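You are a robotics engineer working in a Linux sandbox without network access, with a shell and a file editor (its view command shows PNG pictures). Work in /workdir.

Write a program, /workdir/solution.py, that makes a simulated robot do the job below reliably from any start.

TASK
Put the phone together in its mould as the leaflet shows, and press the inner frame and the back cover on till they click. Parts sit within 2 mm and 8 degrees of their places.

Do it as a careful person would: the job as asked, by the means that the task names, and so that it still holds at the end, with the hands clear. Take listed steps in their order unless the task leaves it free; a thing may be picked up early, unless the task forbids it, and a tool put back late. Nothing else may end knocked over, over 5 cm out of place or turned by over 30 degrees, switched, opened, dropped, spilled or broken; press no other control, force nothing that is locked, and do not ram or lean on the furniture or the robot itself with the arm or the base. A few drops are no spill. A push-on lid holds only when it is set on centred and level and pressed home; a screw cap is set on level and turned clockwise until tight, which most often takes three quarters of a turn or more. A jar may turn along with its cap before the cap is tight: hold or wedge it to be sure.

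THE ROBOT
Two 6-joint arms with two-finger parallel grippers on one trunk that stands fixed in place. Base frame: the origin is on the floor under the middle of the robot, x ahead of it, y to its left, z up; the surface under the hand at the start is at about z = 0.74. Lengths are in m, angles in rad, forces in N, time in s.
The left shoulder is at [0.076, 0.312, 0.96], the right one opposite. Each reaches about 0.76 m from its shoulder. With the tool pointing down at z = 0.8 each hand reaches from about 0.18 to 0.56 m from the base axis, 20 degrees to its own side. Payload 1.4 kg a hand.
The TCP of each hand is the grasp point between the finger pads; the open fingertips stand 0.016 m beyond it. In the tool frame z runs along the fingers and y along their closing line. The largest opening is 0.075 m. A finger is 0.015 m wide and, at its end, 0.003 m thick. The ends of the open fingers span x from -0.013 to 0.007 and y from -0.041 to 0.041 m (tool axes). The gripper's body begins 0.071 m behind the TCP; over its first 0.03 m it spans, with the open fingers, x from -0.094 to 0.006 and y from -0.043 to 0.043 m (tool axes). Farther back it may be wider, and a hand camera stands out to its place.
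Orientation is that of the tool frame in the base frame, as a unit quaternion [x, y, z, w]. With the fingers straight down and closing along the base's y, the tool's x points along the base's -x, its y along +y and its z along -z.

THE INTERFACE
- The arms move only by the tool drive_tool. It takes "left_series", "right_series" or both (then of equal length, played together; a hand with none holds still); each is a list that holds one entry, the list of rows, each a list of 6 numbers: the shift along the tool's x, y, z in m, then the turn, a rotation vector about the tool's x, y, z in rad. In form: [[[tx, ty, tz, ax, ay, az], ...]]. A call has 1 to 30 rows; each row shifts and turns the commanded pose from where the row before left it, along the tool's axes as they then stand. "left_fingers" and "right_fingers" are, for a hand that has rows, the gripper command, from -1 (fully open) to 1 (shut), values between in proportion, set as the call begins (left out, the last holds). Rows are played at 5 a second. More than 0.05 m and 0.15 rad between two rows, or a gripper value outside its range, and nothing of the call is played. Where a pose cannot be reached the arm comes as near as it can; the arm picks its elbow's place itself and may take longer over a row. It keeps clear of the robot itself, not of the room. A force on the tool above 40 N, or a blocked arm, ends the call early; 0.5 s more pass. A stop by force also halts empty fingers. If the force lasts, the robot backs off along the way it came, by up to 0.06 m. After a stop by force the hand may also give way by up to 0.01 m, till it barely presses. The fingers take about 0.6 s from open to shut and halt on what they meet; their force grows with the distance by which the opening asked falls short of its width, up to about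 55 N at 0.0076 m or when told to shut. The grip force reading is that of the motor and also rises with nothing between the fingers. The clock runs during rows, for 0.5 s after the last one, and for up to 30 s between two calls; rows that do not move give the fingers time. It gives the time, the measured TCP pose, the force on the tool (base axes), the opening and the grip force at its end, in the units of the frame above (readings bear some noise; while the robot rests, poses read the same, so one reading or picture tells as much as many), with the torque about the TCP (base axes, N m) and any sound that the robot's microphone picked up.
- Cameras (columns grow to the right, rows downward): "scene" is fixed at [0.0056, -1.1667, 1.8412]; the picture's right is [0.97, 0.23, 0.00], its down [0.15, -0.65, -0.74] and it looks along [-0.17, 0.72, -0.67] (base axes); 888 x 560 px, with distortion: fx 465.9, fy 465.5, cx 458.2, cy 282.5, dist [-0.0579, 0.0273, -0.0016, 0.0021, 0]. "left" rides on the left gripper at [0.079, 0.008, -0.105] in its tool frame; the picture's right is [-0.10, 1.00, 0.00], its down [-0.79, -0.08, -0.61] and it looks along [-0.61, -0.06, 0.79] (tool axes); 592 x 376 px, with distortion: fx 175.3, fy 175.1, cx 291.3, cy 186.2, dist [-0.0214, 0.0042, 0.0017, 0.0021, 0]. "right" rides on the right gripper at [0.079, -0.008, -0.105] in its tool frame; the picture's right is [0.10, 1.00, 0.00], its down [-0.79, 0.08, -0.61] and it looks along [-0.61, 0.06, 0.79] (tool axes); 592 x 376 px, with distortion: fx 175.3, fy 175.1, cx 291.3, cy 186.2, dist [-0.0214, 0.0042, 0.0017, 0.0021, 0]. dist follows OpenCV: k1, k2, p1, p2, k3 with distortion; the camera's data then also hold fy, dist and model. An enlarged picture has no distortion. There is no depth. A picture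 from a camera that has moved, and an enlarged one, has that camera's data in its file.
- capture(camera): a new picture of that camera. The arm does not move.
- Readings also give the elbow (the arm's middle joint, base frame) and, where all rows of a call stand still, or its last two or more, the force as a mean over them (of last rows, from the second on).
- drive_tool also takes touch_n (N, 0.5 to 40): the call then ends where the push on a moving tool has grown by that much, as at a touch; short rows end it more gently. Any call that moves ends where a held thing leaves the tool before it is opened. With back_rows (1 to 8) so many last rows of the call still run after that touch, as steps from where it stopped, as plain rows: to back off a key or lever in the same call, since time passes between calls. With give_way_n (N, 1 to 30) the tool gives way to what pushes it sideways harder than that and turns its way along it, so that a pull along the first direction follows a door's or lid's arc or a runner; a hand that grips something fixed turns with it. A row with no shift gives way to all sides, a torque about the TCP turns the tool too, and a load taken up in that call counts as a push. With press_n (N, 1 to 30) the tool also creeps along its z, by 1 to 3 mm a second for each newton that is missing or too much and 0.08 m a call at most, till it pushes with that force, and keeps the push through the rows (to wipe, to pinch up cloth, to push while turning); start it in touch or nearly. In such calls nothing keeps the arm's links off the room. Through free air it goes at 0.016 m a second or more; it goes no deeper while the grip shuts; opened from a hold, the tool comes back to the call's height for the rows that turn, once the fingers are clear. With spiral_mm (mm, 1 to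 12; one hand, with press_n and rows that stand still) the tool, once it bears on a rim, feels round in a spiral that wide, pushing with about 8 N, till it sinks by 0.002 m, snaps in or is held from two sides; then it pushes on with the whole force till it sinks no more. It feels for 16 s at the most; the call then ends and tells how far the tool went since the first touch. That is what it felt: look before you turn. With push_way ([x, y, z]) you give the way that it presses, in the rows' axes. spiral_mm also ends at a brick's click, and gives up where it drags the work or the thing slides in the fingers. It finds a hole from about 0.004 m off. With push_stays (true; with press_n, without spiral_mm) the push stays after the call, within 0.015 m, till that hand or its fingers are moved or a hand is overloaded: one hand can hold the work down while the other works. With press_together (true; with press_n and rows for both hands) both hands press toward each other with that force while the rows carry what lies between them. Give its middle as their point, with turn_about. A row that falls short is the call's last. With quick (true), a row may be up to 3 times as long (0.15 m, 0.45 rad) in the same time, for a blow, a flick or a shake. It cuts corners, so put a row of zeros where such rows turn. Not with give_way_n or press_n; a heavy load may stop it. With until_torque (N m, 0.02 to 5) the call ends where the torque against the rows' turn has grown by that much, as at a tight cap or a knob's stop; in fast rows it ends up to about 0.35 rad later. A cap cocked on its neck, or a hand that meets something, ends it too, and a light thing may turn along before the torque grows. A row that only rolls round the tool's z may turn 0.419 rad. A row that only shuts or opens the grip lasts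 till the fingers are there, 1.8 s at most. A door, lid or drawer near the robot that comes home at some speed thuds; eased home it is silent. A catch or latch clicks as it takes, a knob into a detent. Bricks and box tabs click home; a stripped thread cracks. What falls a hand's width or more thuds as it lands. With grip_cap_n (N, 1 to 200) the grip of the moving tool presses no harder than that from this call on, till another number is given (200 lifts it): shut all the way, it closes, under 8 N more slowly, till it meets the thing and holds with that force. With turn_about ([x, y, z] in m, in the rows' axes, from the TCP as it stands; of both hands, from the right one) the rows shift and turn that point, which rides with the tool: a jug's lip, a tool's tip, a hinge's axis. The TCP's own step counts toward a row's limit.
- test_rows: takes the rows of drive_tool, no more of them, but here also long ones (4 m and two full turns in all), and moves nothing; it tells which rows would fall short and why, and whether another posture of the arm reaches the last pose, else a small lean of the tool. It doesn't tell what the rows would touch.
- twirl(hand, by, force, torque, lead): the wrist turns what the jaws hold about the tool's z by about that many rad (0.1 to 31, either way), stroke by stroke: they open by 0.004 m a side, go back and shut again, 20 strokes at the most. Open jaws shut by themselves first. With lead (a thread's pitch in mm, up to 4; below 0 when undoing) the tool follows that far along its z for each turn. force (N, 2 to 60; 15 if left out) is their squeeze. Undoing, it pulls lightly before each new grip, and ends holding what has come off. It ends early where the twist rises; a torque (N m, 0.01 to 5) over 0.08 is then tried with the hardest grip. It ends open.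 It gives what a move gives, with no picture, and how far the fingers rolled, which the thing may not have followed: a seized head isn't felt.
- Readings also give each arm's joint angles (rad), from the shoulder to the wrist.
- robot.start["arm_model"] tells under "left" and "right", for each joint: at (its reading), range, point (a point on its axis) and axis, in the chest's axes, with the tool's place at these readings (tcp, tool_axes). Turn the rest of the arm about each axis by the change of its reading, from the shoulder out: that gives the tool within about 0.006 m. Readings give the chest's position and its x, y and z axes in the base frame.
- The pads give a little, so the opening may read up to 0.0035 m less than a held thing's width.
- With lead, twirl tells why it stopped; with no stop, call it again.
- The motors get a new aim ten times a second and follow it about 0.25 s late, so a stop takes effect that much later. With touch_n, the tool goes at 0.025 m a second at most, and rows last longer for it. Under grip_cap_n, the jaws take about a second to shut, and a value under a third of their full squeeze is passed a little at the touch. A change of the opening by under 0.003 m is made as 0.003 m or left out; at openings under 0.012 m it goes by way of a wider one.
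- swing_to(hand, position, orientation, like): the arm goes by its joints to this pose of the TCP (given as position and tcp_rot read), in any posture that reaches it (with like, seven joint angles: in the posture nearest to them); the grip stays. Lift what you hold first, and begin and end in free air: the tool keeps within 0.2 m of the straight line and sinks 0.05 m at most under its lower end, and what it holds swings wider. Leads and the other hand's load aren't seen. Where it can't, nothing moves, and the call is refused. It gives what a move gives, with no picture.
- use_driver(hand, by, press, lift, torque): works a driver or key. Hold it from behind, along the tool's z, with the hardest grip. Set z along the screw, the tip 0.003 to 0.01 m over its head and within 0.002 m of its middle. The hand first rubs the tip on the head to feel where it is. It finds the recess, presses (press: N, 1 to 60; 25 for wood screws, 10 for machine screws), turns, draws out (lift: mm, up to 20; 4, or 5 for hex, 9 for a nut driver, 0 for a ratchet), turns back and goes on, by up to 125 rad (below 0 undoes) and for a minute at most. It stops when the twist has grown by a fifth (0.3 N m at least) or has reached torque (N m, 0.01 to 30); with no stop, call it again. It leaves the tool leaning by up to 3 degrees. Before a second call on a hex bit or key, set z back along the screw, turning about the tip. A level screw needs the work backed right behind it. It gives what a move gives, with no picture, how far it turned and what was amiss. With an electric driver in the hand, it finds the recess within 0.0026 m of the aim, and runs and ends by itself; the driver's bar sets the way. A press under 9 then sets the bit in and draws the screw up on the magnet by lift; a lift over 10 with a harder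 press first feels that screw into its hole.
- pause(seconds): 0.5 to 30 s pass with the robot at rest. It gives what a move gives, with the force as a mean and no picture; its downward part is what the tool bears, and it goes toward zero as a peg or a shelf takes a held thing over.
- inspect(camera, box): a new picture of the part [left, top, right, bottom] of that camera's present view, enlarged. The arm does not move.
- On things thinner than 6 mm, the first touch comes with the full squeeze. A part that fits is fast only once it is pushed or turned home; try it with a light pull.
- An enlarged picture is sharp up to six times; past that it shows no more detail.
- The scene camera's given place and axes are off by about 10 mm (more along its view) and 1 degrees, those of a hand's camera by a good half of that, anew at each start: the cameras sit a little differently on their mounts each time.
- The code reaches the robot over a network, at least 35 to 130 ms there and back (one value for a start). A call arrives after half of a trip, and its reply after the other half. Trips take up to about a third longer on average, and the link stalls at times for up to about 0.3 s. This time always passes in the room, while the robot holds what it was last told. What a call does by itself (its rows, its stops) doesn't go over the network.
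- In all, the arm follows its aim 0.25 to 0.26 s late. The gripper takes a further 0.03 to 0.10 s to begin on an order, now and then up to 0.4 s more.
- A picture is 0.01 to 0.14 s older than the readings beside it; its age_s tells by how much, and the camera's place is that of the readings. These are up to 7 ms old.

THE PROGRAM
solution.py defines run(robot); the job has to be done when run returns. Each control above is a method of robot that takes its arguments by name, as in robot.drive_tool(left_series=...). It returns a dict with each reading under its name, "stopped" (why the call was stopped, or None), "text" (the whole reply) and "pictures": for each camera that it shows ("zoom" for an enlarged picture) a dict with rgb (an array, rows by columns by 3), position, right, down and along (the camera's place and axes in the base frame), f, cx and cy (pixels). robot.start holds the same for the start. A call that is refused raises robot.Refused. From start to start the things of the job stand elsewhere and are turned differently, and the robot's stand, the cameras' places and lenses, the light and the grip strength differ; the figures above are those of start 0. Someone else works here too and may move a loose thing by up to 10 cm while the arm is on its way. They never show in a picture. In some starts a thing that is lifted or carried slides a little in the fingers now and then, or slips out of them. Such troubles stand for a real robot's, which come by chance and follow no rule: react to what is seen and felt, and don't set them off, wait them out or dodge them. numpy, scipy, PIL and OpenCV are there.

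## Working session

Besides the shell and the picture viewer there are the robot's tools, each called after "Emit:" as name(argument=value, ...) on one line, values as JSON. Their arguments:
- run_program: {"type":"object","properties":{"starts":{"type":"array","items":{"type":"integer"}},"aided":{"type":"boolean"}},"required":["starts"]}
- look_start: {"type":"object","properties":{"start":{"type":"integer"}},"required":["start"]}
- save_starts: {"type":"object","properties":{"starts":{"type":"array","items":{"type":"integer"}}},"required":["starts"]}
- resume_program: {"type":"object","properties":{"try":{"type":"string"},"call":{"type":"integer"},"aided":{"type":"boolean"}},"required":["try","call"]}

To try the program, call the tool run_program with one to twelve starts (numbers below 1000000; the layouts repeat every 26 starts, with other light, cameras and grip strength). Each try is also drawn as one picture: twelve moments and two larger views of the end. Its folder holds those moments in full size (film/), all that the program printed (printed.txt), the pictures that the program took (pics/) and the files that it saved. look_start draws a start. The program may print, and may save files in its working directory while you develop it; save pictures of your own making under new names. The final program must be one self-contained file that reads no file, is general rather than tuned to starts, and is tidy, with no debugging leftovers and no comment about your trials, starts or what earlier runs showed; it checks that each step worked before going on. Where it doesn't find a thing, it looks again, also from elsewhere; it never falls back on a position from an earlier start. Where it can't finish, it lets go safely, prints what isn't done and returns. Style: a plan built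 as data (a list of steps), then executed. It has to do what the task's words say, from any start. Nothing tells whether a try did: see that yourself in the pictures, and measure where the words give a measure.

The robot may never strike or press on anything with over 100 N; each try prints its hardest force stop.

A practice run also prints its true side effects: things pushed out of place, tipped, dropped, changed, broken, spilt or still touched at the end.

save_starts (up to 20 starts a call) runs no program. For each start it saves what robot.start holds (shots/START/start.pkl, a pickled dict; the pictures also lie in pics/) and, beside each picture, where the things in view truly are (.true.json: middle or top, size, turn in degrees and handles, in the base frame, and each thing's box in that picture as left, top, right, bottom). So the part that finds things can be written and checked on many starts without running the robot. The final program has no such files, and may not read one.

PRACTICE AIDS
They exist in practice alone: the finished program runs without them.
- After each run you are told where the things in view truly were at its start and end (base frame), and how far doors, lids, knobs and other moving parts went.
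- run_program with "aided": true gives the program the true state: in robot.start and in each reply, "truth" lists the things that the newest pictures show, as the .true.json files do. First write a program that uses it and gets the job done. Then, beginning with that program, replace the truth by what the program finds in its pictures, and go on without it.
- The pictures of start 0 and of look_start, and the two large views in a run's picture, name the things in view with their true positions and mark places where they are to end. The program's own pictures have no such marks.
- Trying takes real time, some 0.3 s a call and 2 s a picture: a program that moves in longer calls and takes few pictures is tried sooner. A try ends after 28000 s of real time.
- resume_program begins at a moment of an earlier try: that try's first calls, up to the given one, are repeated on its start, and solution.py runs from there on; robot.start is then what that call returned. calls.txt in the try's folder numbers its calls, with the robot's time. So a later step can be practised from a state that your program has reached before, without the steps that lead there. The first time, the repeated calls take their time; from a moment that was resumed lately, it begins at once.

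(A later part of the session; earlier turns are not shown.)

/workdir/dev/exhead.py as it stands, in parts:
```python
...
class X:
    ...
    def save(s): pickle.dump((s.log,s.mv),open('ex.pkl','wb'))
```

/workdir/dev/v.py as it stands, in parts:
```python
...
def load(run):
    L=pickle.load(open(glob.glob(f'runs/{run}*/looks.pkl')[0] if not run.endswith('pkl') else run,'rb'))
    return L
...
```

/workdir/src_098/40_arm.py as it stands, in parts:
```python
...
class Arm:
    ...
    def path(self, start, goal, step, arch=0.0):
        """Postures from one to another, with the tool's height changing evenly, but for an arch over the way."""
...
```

```bash
cd /workdir && python3 - <<'E'
from PIL import Image, ImageDraw
import glob,os,json
for s in (399,401,405,409):
    fs=sorted(glob.glob(f'runs/098_start{s}/pics/*_zoom.png'),key=lambda f:int(os.path.basename(f).split('_')[0]))
    info=[(int(os.path.basename(f).split('_')[0]),json.load(open(f[:-4]+'.json')),f) for f in fs]
    print(s,[(n,round(d['position'][2],3)) for n,d,f in info if 530<n<600])
pick={391:(540,543),393:(528,531),395:(475,481),397:(468,471),403:(580,587),411:(541,544),413:(467,470)}
W,H=400,330
im=Image.new('RGB',(W*4,H*4))
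i=0
for s,ns in pick.items():
    for n in ns:
        p=Image.open(f'runs/098_start{s}/pics/{n}_zoom.png').convert('RGB'); p.thumbnail((W,H)); ImageDraw.Draw(p).text((3,3),f'{s} {n}',fill=(255,255,0))
        im.paste(p,(W*(i%4),H*(i//4))); i+=1
im.save('/tmp/chk1.png')
E
```

```text
399 [(531, 0.818), (532, 0.818), (534, 0.819), (535, 0.819), (538, 0.83), (539, 0.83), (541, 0.827), (542, 0.827), (544, 0.908), (545, 0.908), (547, 0.892), (548, 0.892), (552, 0.89), (553, 0.89), (556, 0.89), (557, 0.89), (560, 0.879), (564, 0.87), (568, 0.868), (575, 0.89), (576, 0.89), (578, 0.893), (579, 0.893), (583, 0.838), (584, 0.838), (588, 0.821), (589, 0.82), (591, 0.815), (592, 0.815), (595, 0.815), (596, 0.815), (598, 0.815), (599, 0.815)]
401 [(532, 0.858), (533, 0.858), (537, 0.844), (538, 0.844), (543, 0.84), (544, 0.84), (552, 0.841), (553, 0.841), (556, 0.853), (557, 0.853), (559, 0.858), (560, 0.858), (562, 0.907), (563, 0.907), (565, 0.916), (566, 0.916), (568, 0.902), (569, 0.902), (571, 0.902), (572, 0.902), (575, 0.885), (579, 0.877), (581, 0.875), (590, 0.903), (591, 0.903), (593, 0.904), (594, 0.904), (596, 0.892), (597, 0.892)]
405 [(532, 0.878), (533, 0.878), (541, 0.875), (542, 0.875), (544, 0.874), (545, 0.874), (547, 0.876), (548, 0.876), (551, 0.907), (552, 0.907), (556, 0.897), (557, 0.897), (561, 0.895), (562, 0.895), (565, 0.903), (566, 0.903), (569, 0.91), (570, 0.91), (573, 0.901), (577, 0.898), (579, 0.895), (590, 0.849), (591, 0.849), (595, 0.83), (596, 0.83)]
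409 [(536, 0.827), (537, 0.826), (542, 0.827), (543, 0.827), (545, 0.827), (546, 0.827), (548, 0.828), (549, 0.828), (552, 0.852), (553, 0.852), (558, 0.838), (559, 0.838), (563, 0.834), (564, 0.834), (567, 0.846), (568, 0.846), (570, 0.851), (571, 0.85), (573, 0.908), (574, 0.908), (576, 0.921), (577, 0.921), (579, 0.906), (580, 0.906), (582, 0.907), (583, 0.907), (586, 0.884), (590, 0.874), (593, 0.871)]
```

View /tmp/chk1.png

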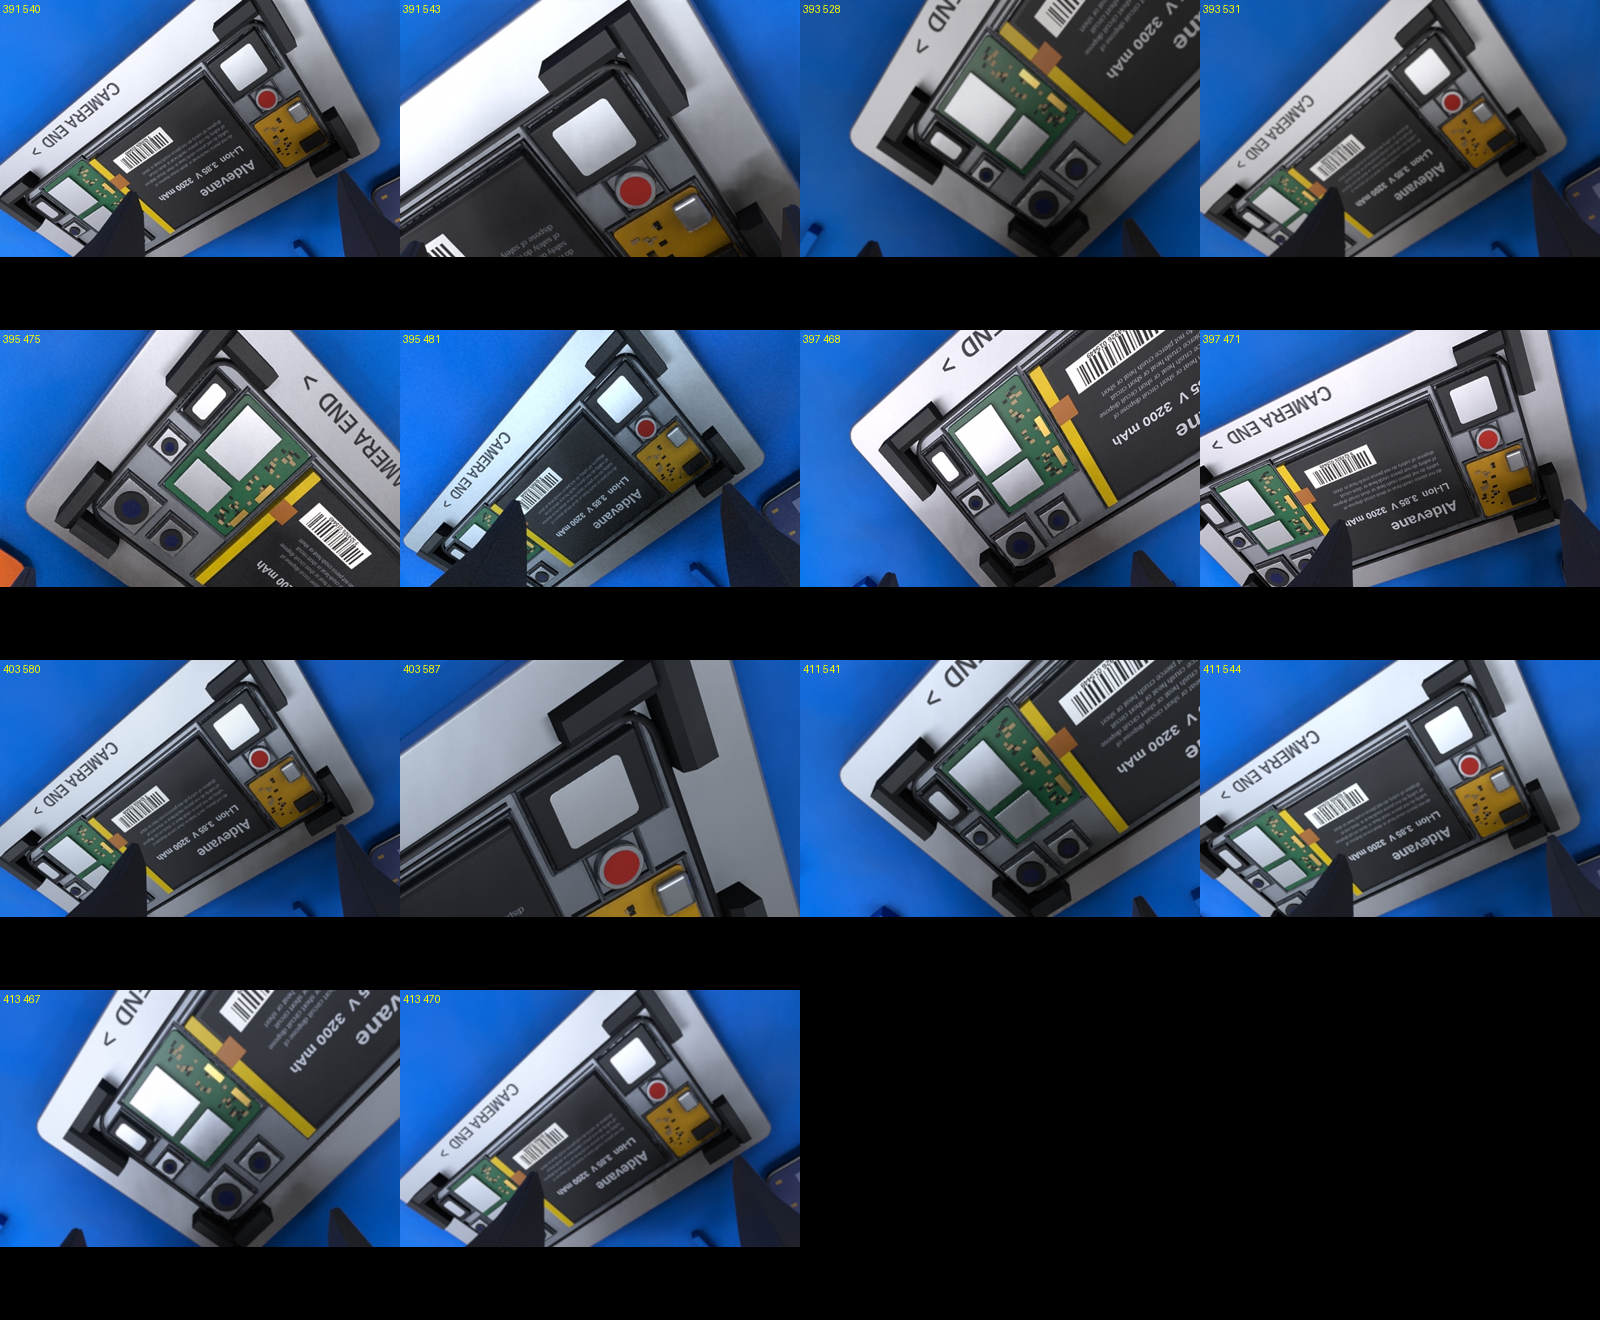

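```bash
cd /workdir && python3 - <<'E'
from PIL import Image, ImageDraw
import glob,os,json
pick={399:(545,548),401:(563,566),405:(552,557),409:(574,577),391:(537,),403:(577,)}
W,H=400,270
im=Image.new('RGB',(W*4,H*3))
i=0
for s,ns in pick.items():
    for n in ns:
        f=f'runs/098_start{s}/pics/{n}_zoom.png'
        if not os.path.exists(f): print('no',f); continue
        p=Image.open(f).convert('RGB'); p.thumbnail((W,H)); ImageDraw.Draw(p).text((3,3),f'{s} {n}',fill=(255,255,0))
        im.paste(p,(W*(i%4),H*(i//4))); i+=1
im.save('/tmp/chk2.png')
fs=sorted(glob.glob('runs/098_start397/pics/*_zoom.png'),key=lambda f:int(os.path.basename(f).split('_')[0]))
sel=[f for f in fs if 300<=int(os.path.basename(f).split('_')[0])<=400]
sel=[f for k,f in enumerate(sel) if not (k+1<len(sel) and int(os.path.basename(sel[k+1]).split('_')[0])==int(os.path.basename(f).split('_')[0])+1)]
W,H=266,180
im=Image.new('RGB',(W*6,H*((len(sel)+5)//6)))
for i,f in enumerate(sel):
    p=Image.open(f).convert('RGB'); p.thumbnail((W,H)); ImageDraw.Draw(p).text((3,3),os.path.basename(f),fill=(255,255,0))
    im.paste(p,(W*(i%6),H*(i//6)))
im.save('/tmp/chk3.png')
E
```

```text
(no output)
```

View /tmp/chk2.png

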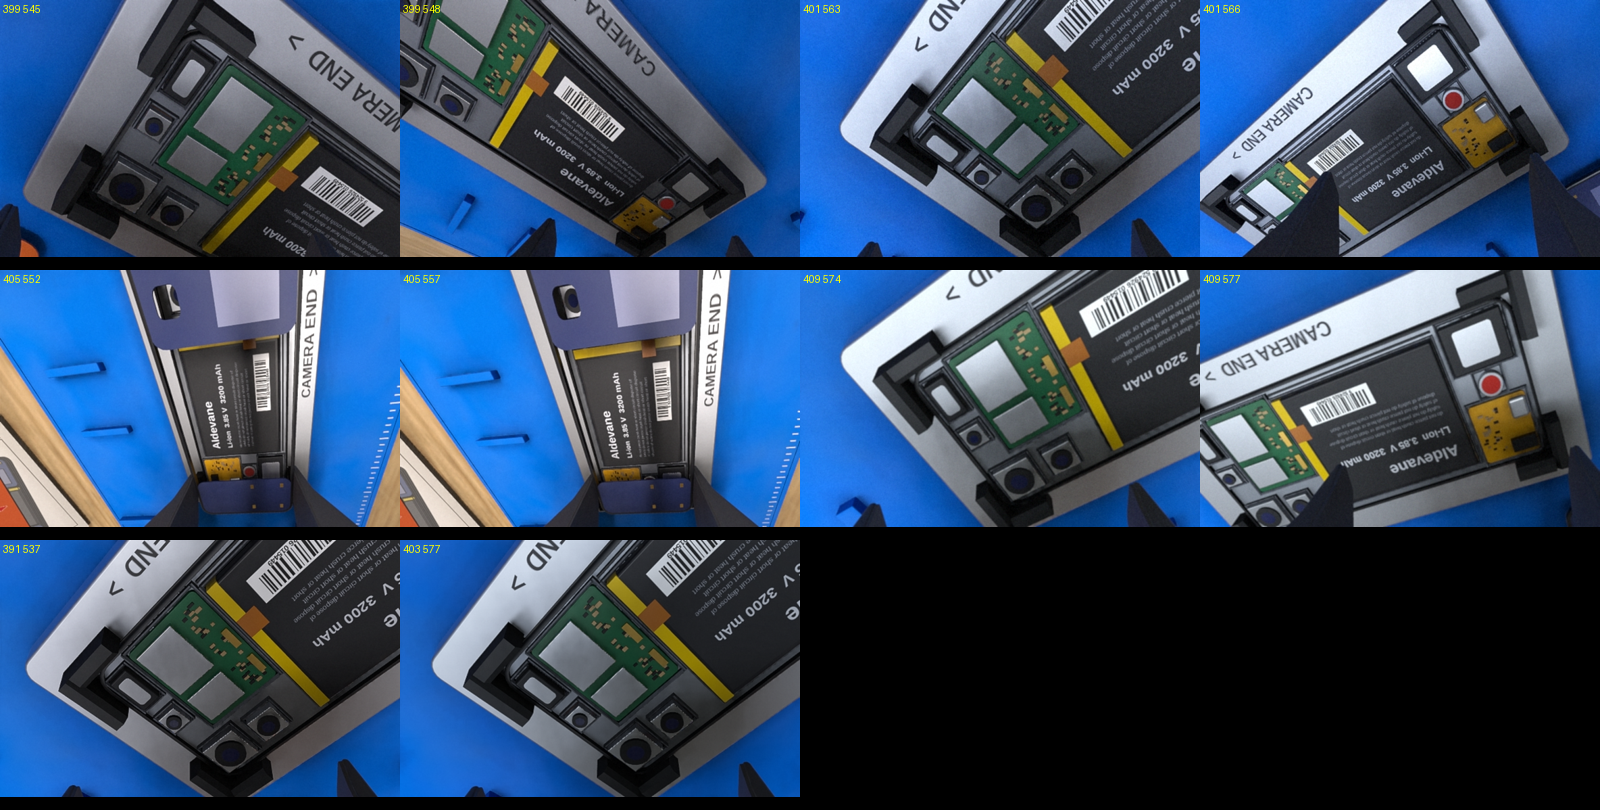

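View /tmp/chk3.png

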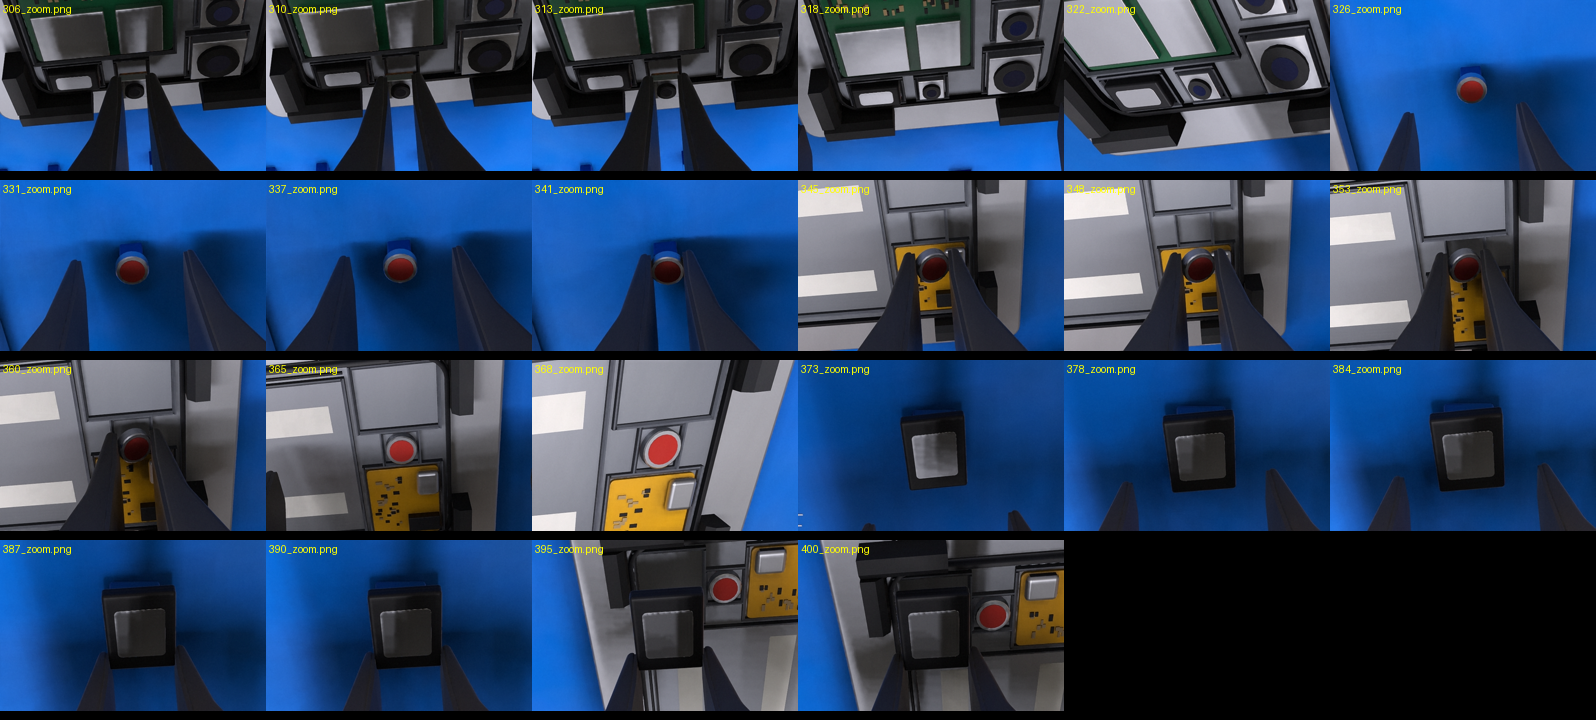

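```bash
cd /workdir && python3 - <<'E'
from PIL import Image, ImageDraw
import glob,os
fs=sorted(glob.glob('runs/098_start405/pics/*_zoom.png'),key=lambda f:int(os.path.basename(f).split('_')[0]))
sel=[f for f in fs if 478<=int(os.path.basename(f).split('_')[0])<=512][:20]
W,H=320,220
im=Image.new('RGB',(W*5,H*((len(sel)+4)//5)))
for i,f in enumerate(sel):
    p=Image.open(f).convert('RGB'); p.thumbnail((W,H)); ImageDraw.Draw(p).text((3,3),os.path.basename(f),fill=(255,255,0))
    im.paste(p,(W*(i%5),H*(i//5)))
im.save('/tmp/chk4.png')
E
cmp solution.py solution_098.py && echo unchanged; head -30 solution.py
```

```text
unchanged
"""Puts the phone together in its mould, in the order of the leaflet.

The arms' readings are too coarse for pockets with 0.3 mm of play, so every pose that matters is
measured by fitting edge models of the mould, the parts and the fingers to hand camera pictures.
Lengths are in mm and angles in rad. The work frame has x along the mat and z up; its origin is
over the mat's middle, level with the top of the mould's plate.
"""
import functools
import itertools
from dataclasses import dataclass, replace

import cv2
import numpy as np
from scipy.ndimage import gaussian_filter1d
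from scipy.spatial import ConvexHull
from scipy.spatial.transform import Rotation

DEG = np.pi / 180
DICE = np.random.default_rng(0)


# ---------------------------------------------------------------- poses as 4 x 4 matrices

def pose(shift=(0, 0, 0), turn=(0, 0, 0)):
    T = np.eye(4)
    T[:3, :3] = cv2.Rodrigues(np.array(turn, float))[0]
    T[:3, 3] = shift
    return T
```

View /tmp/chk4.png

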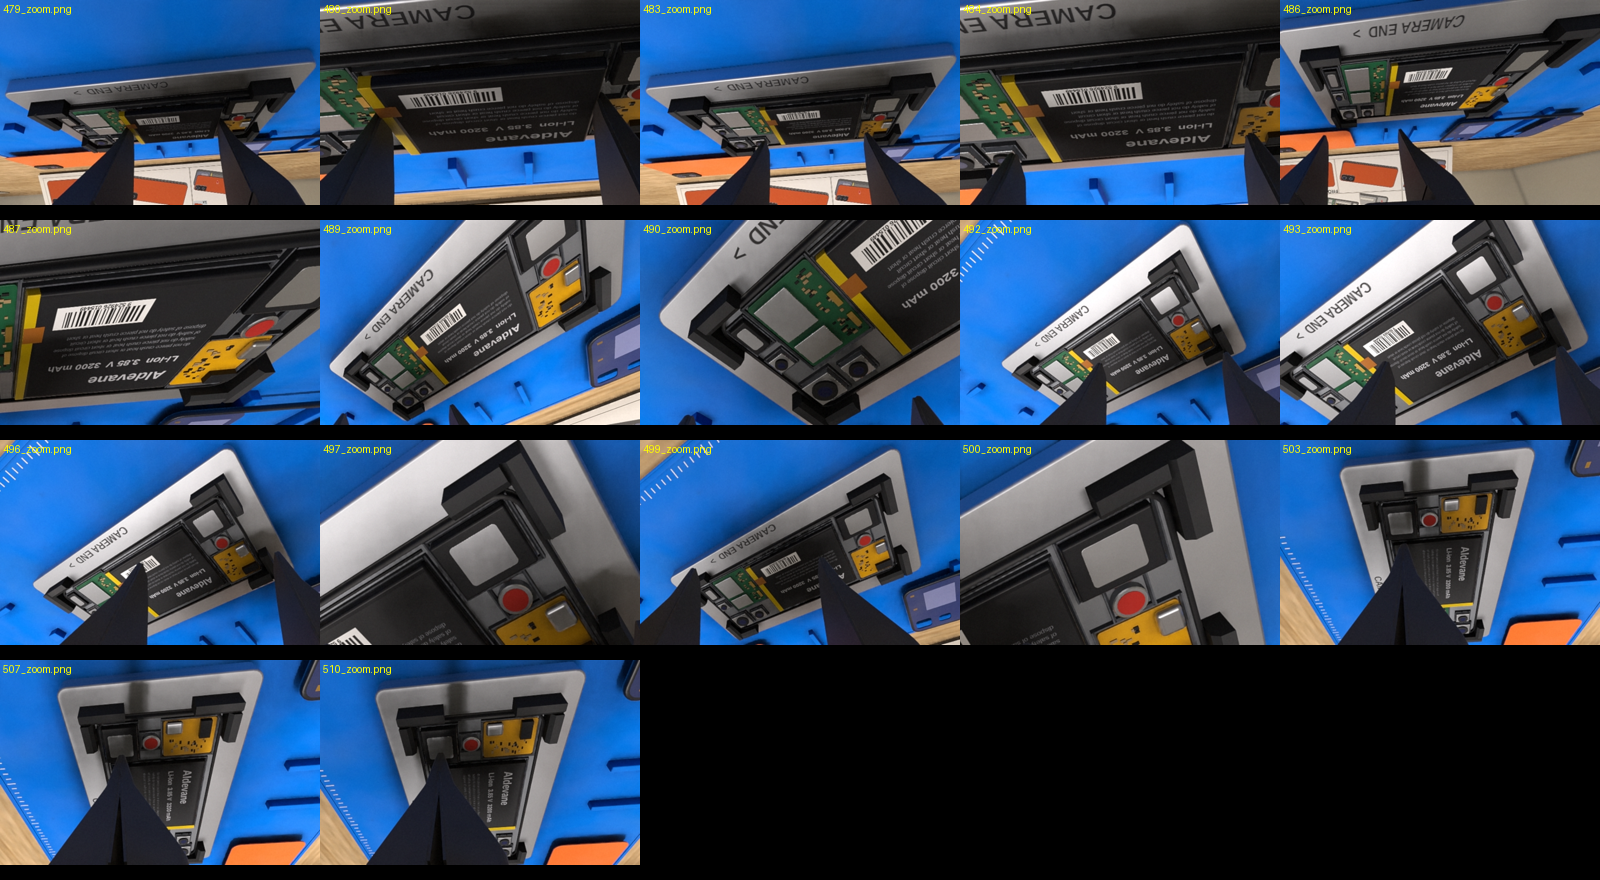

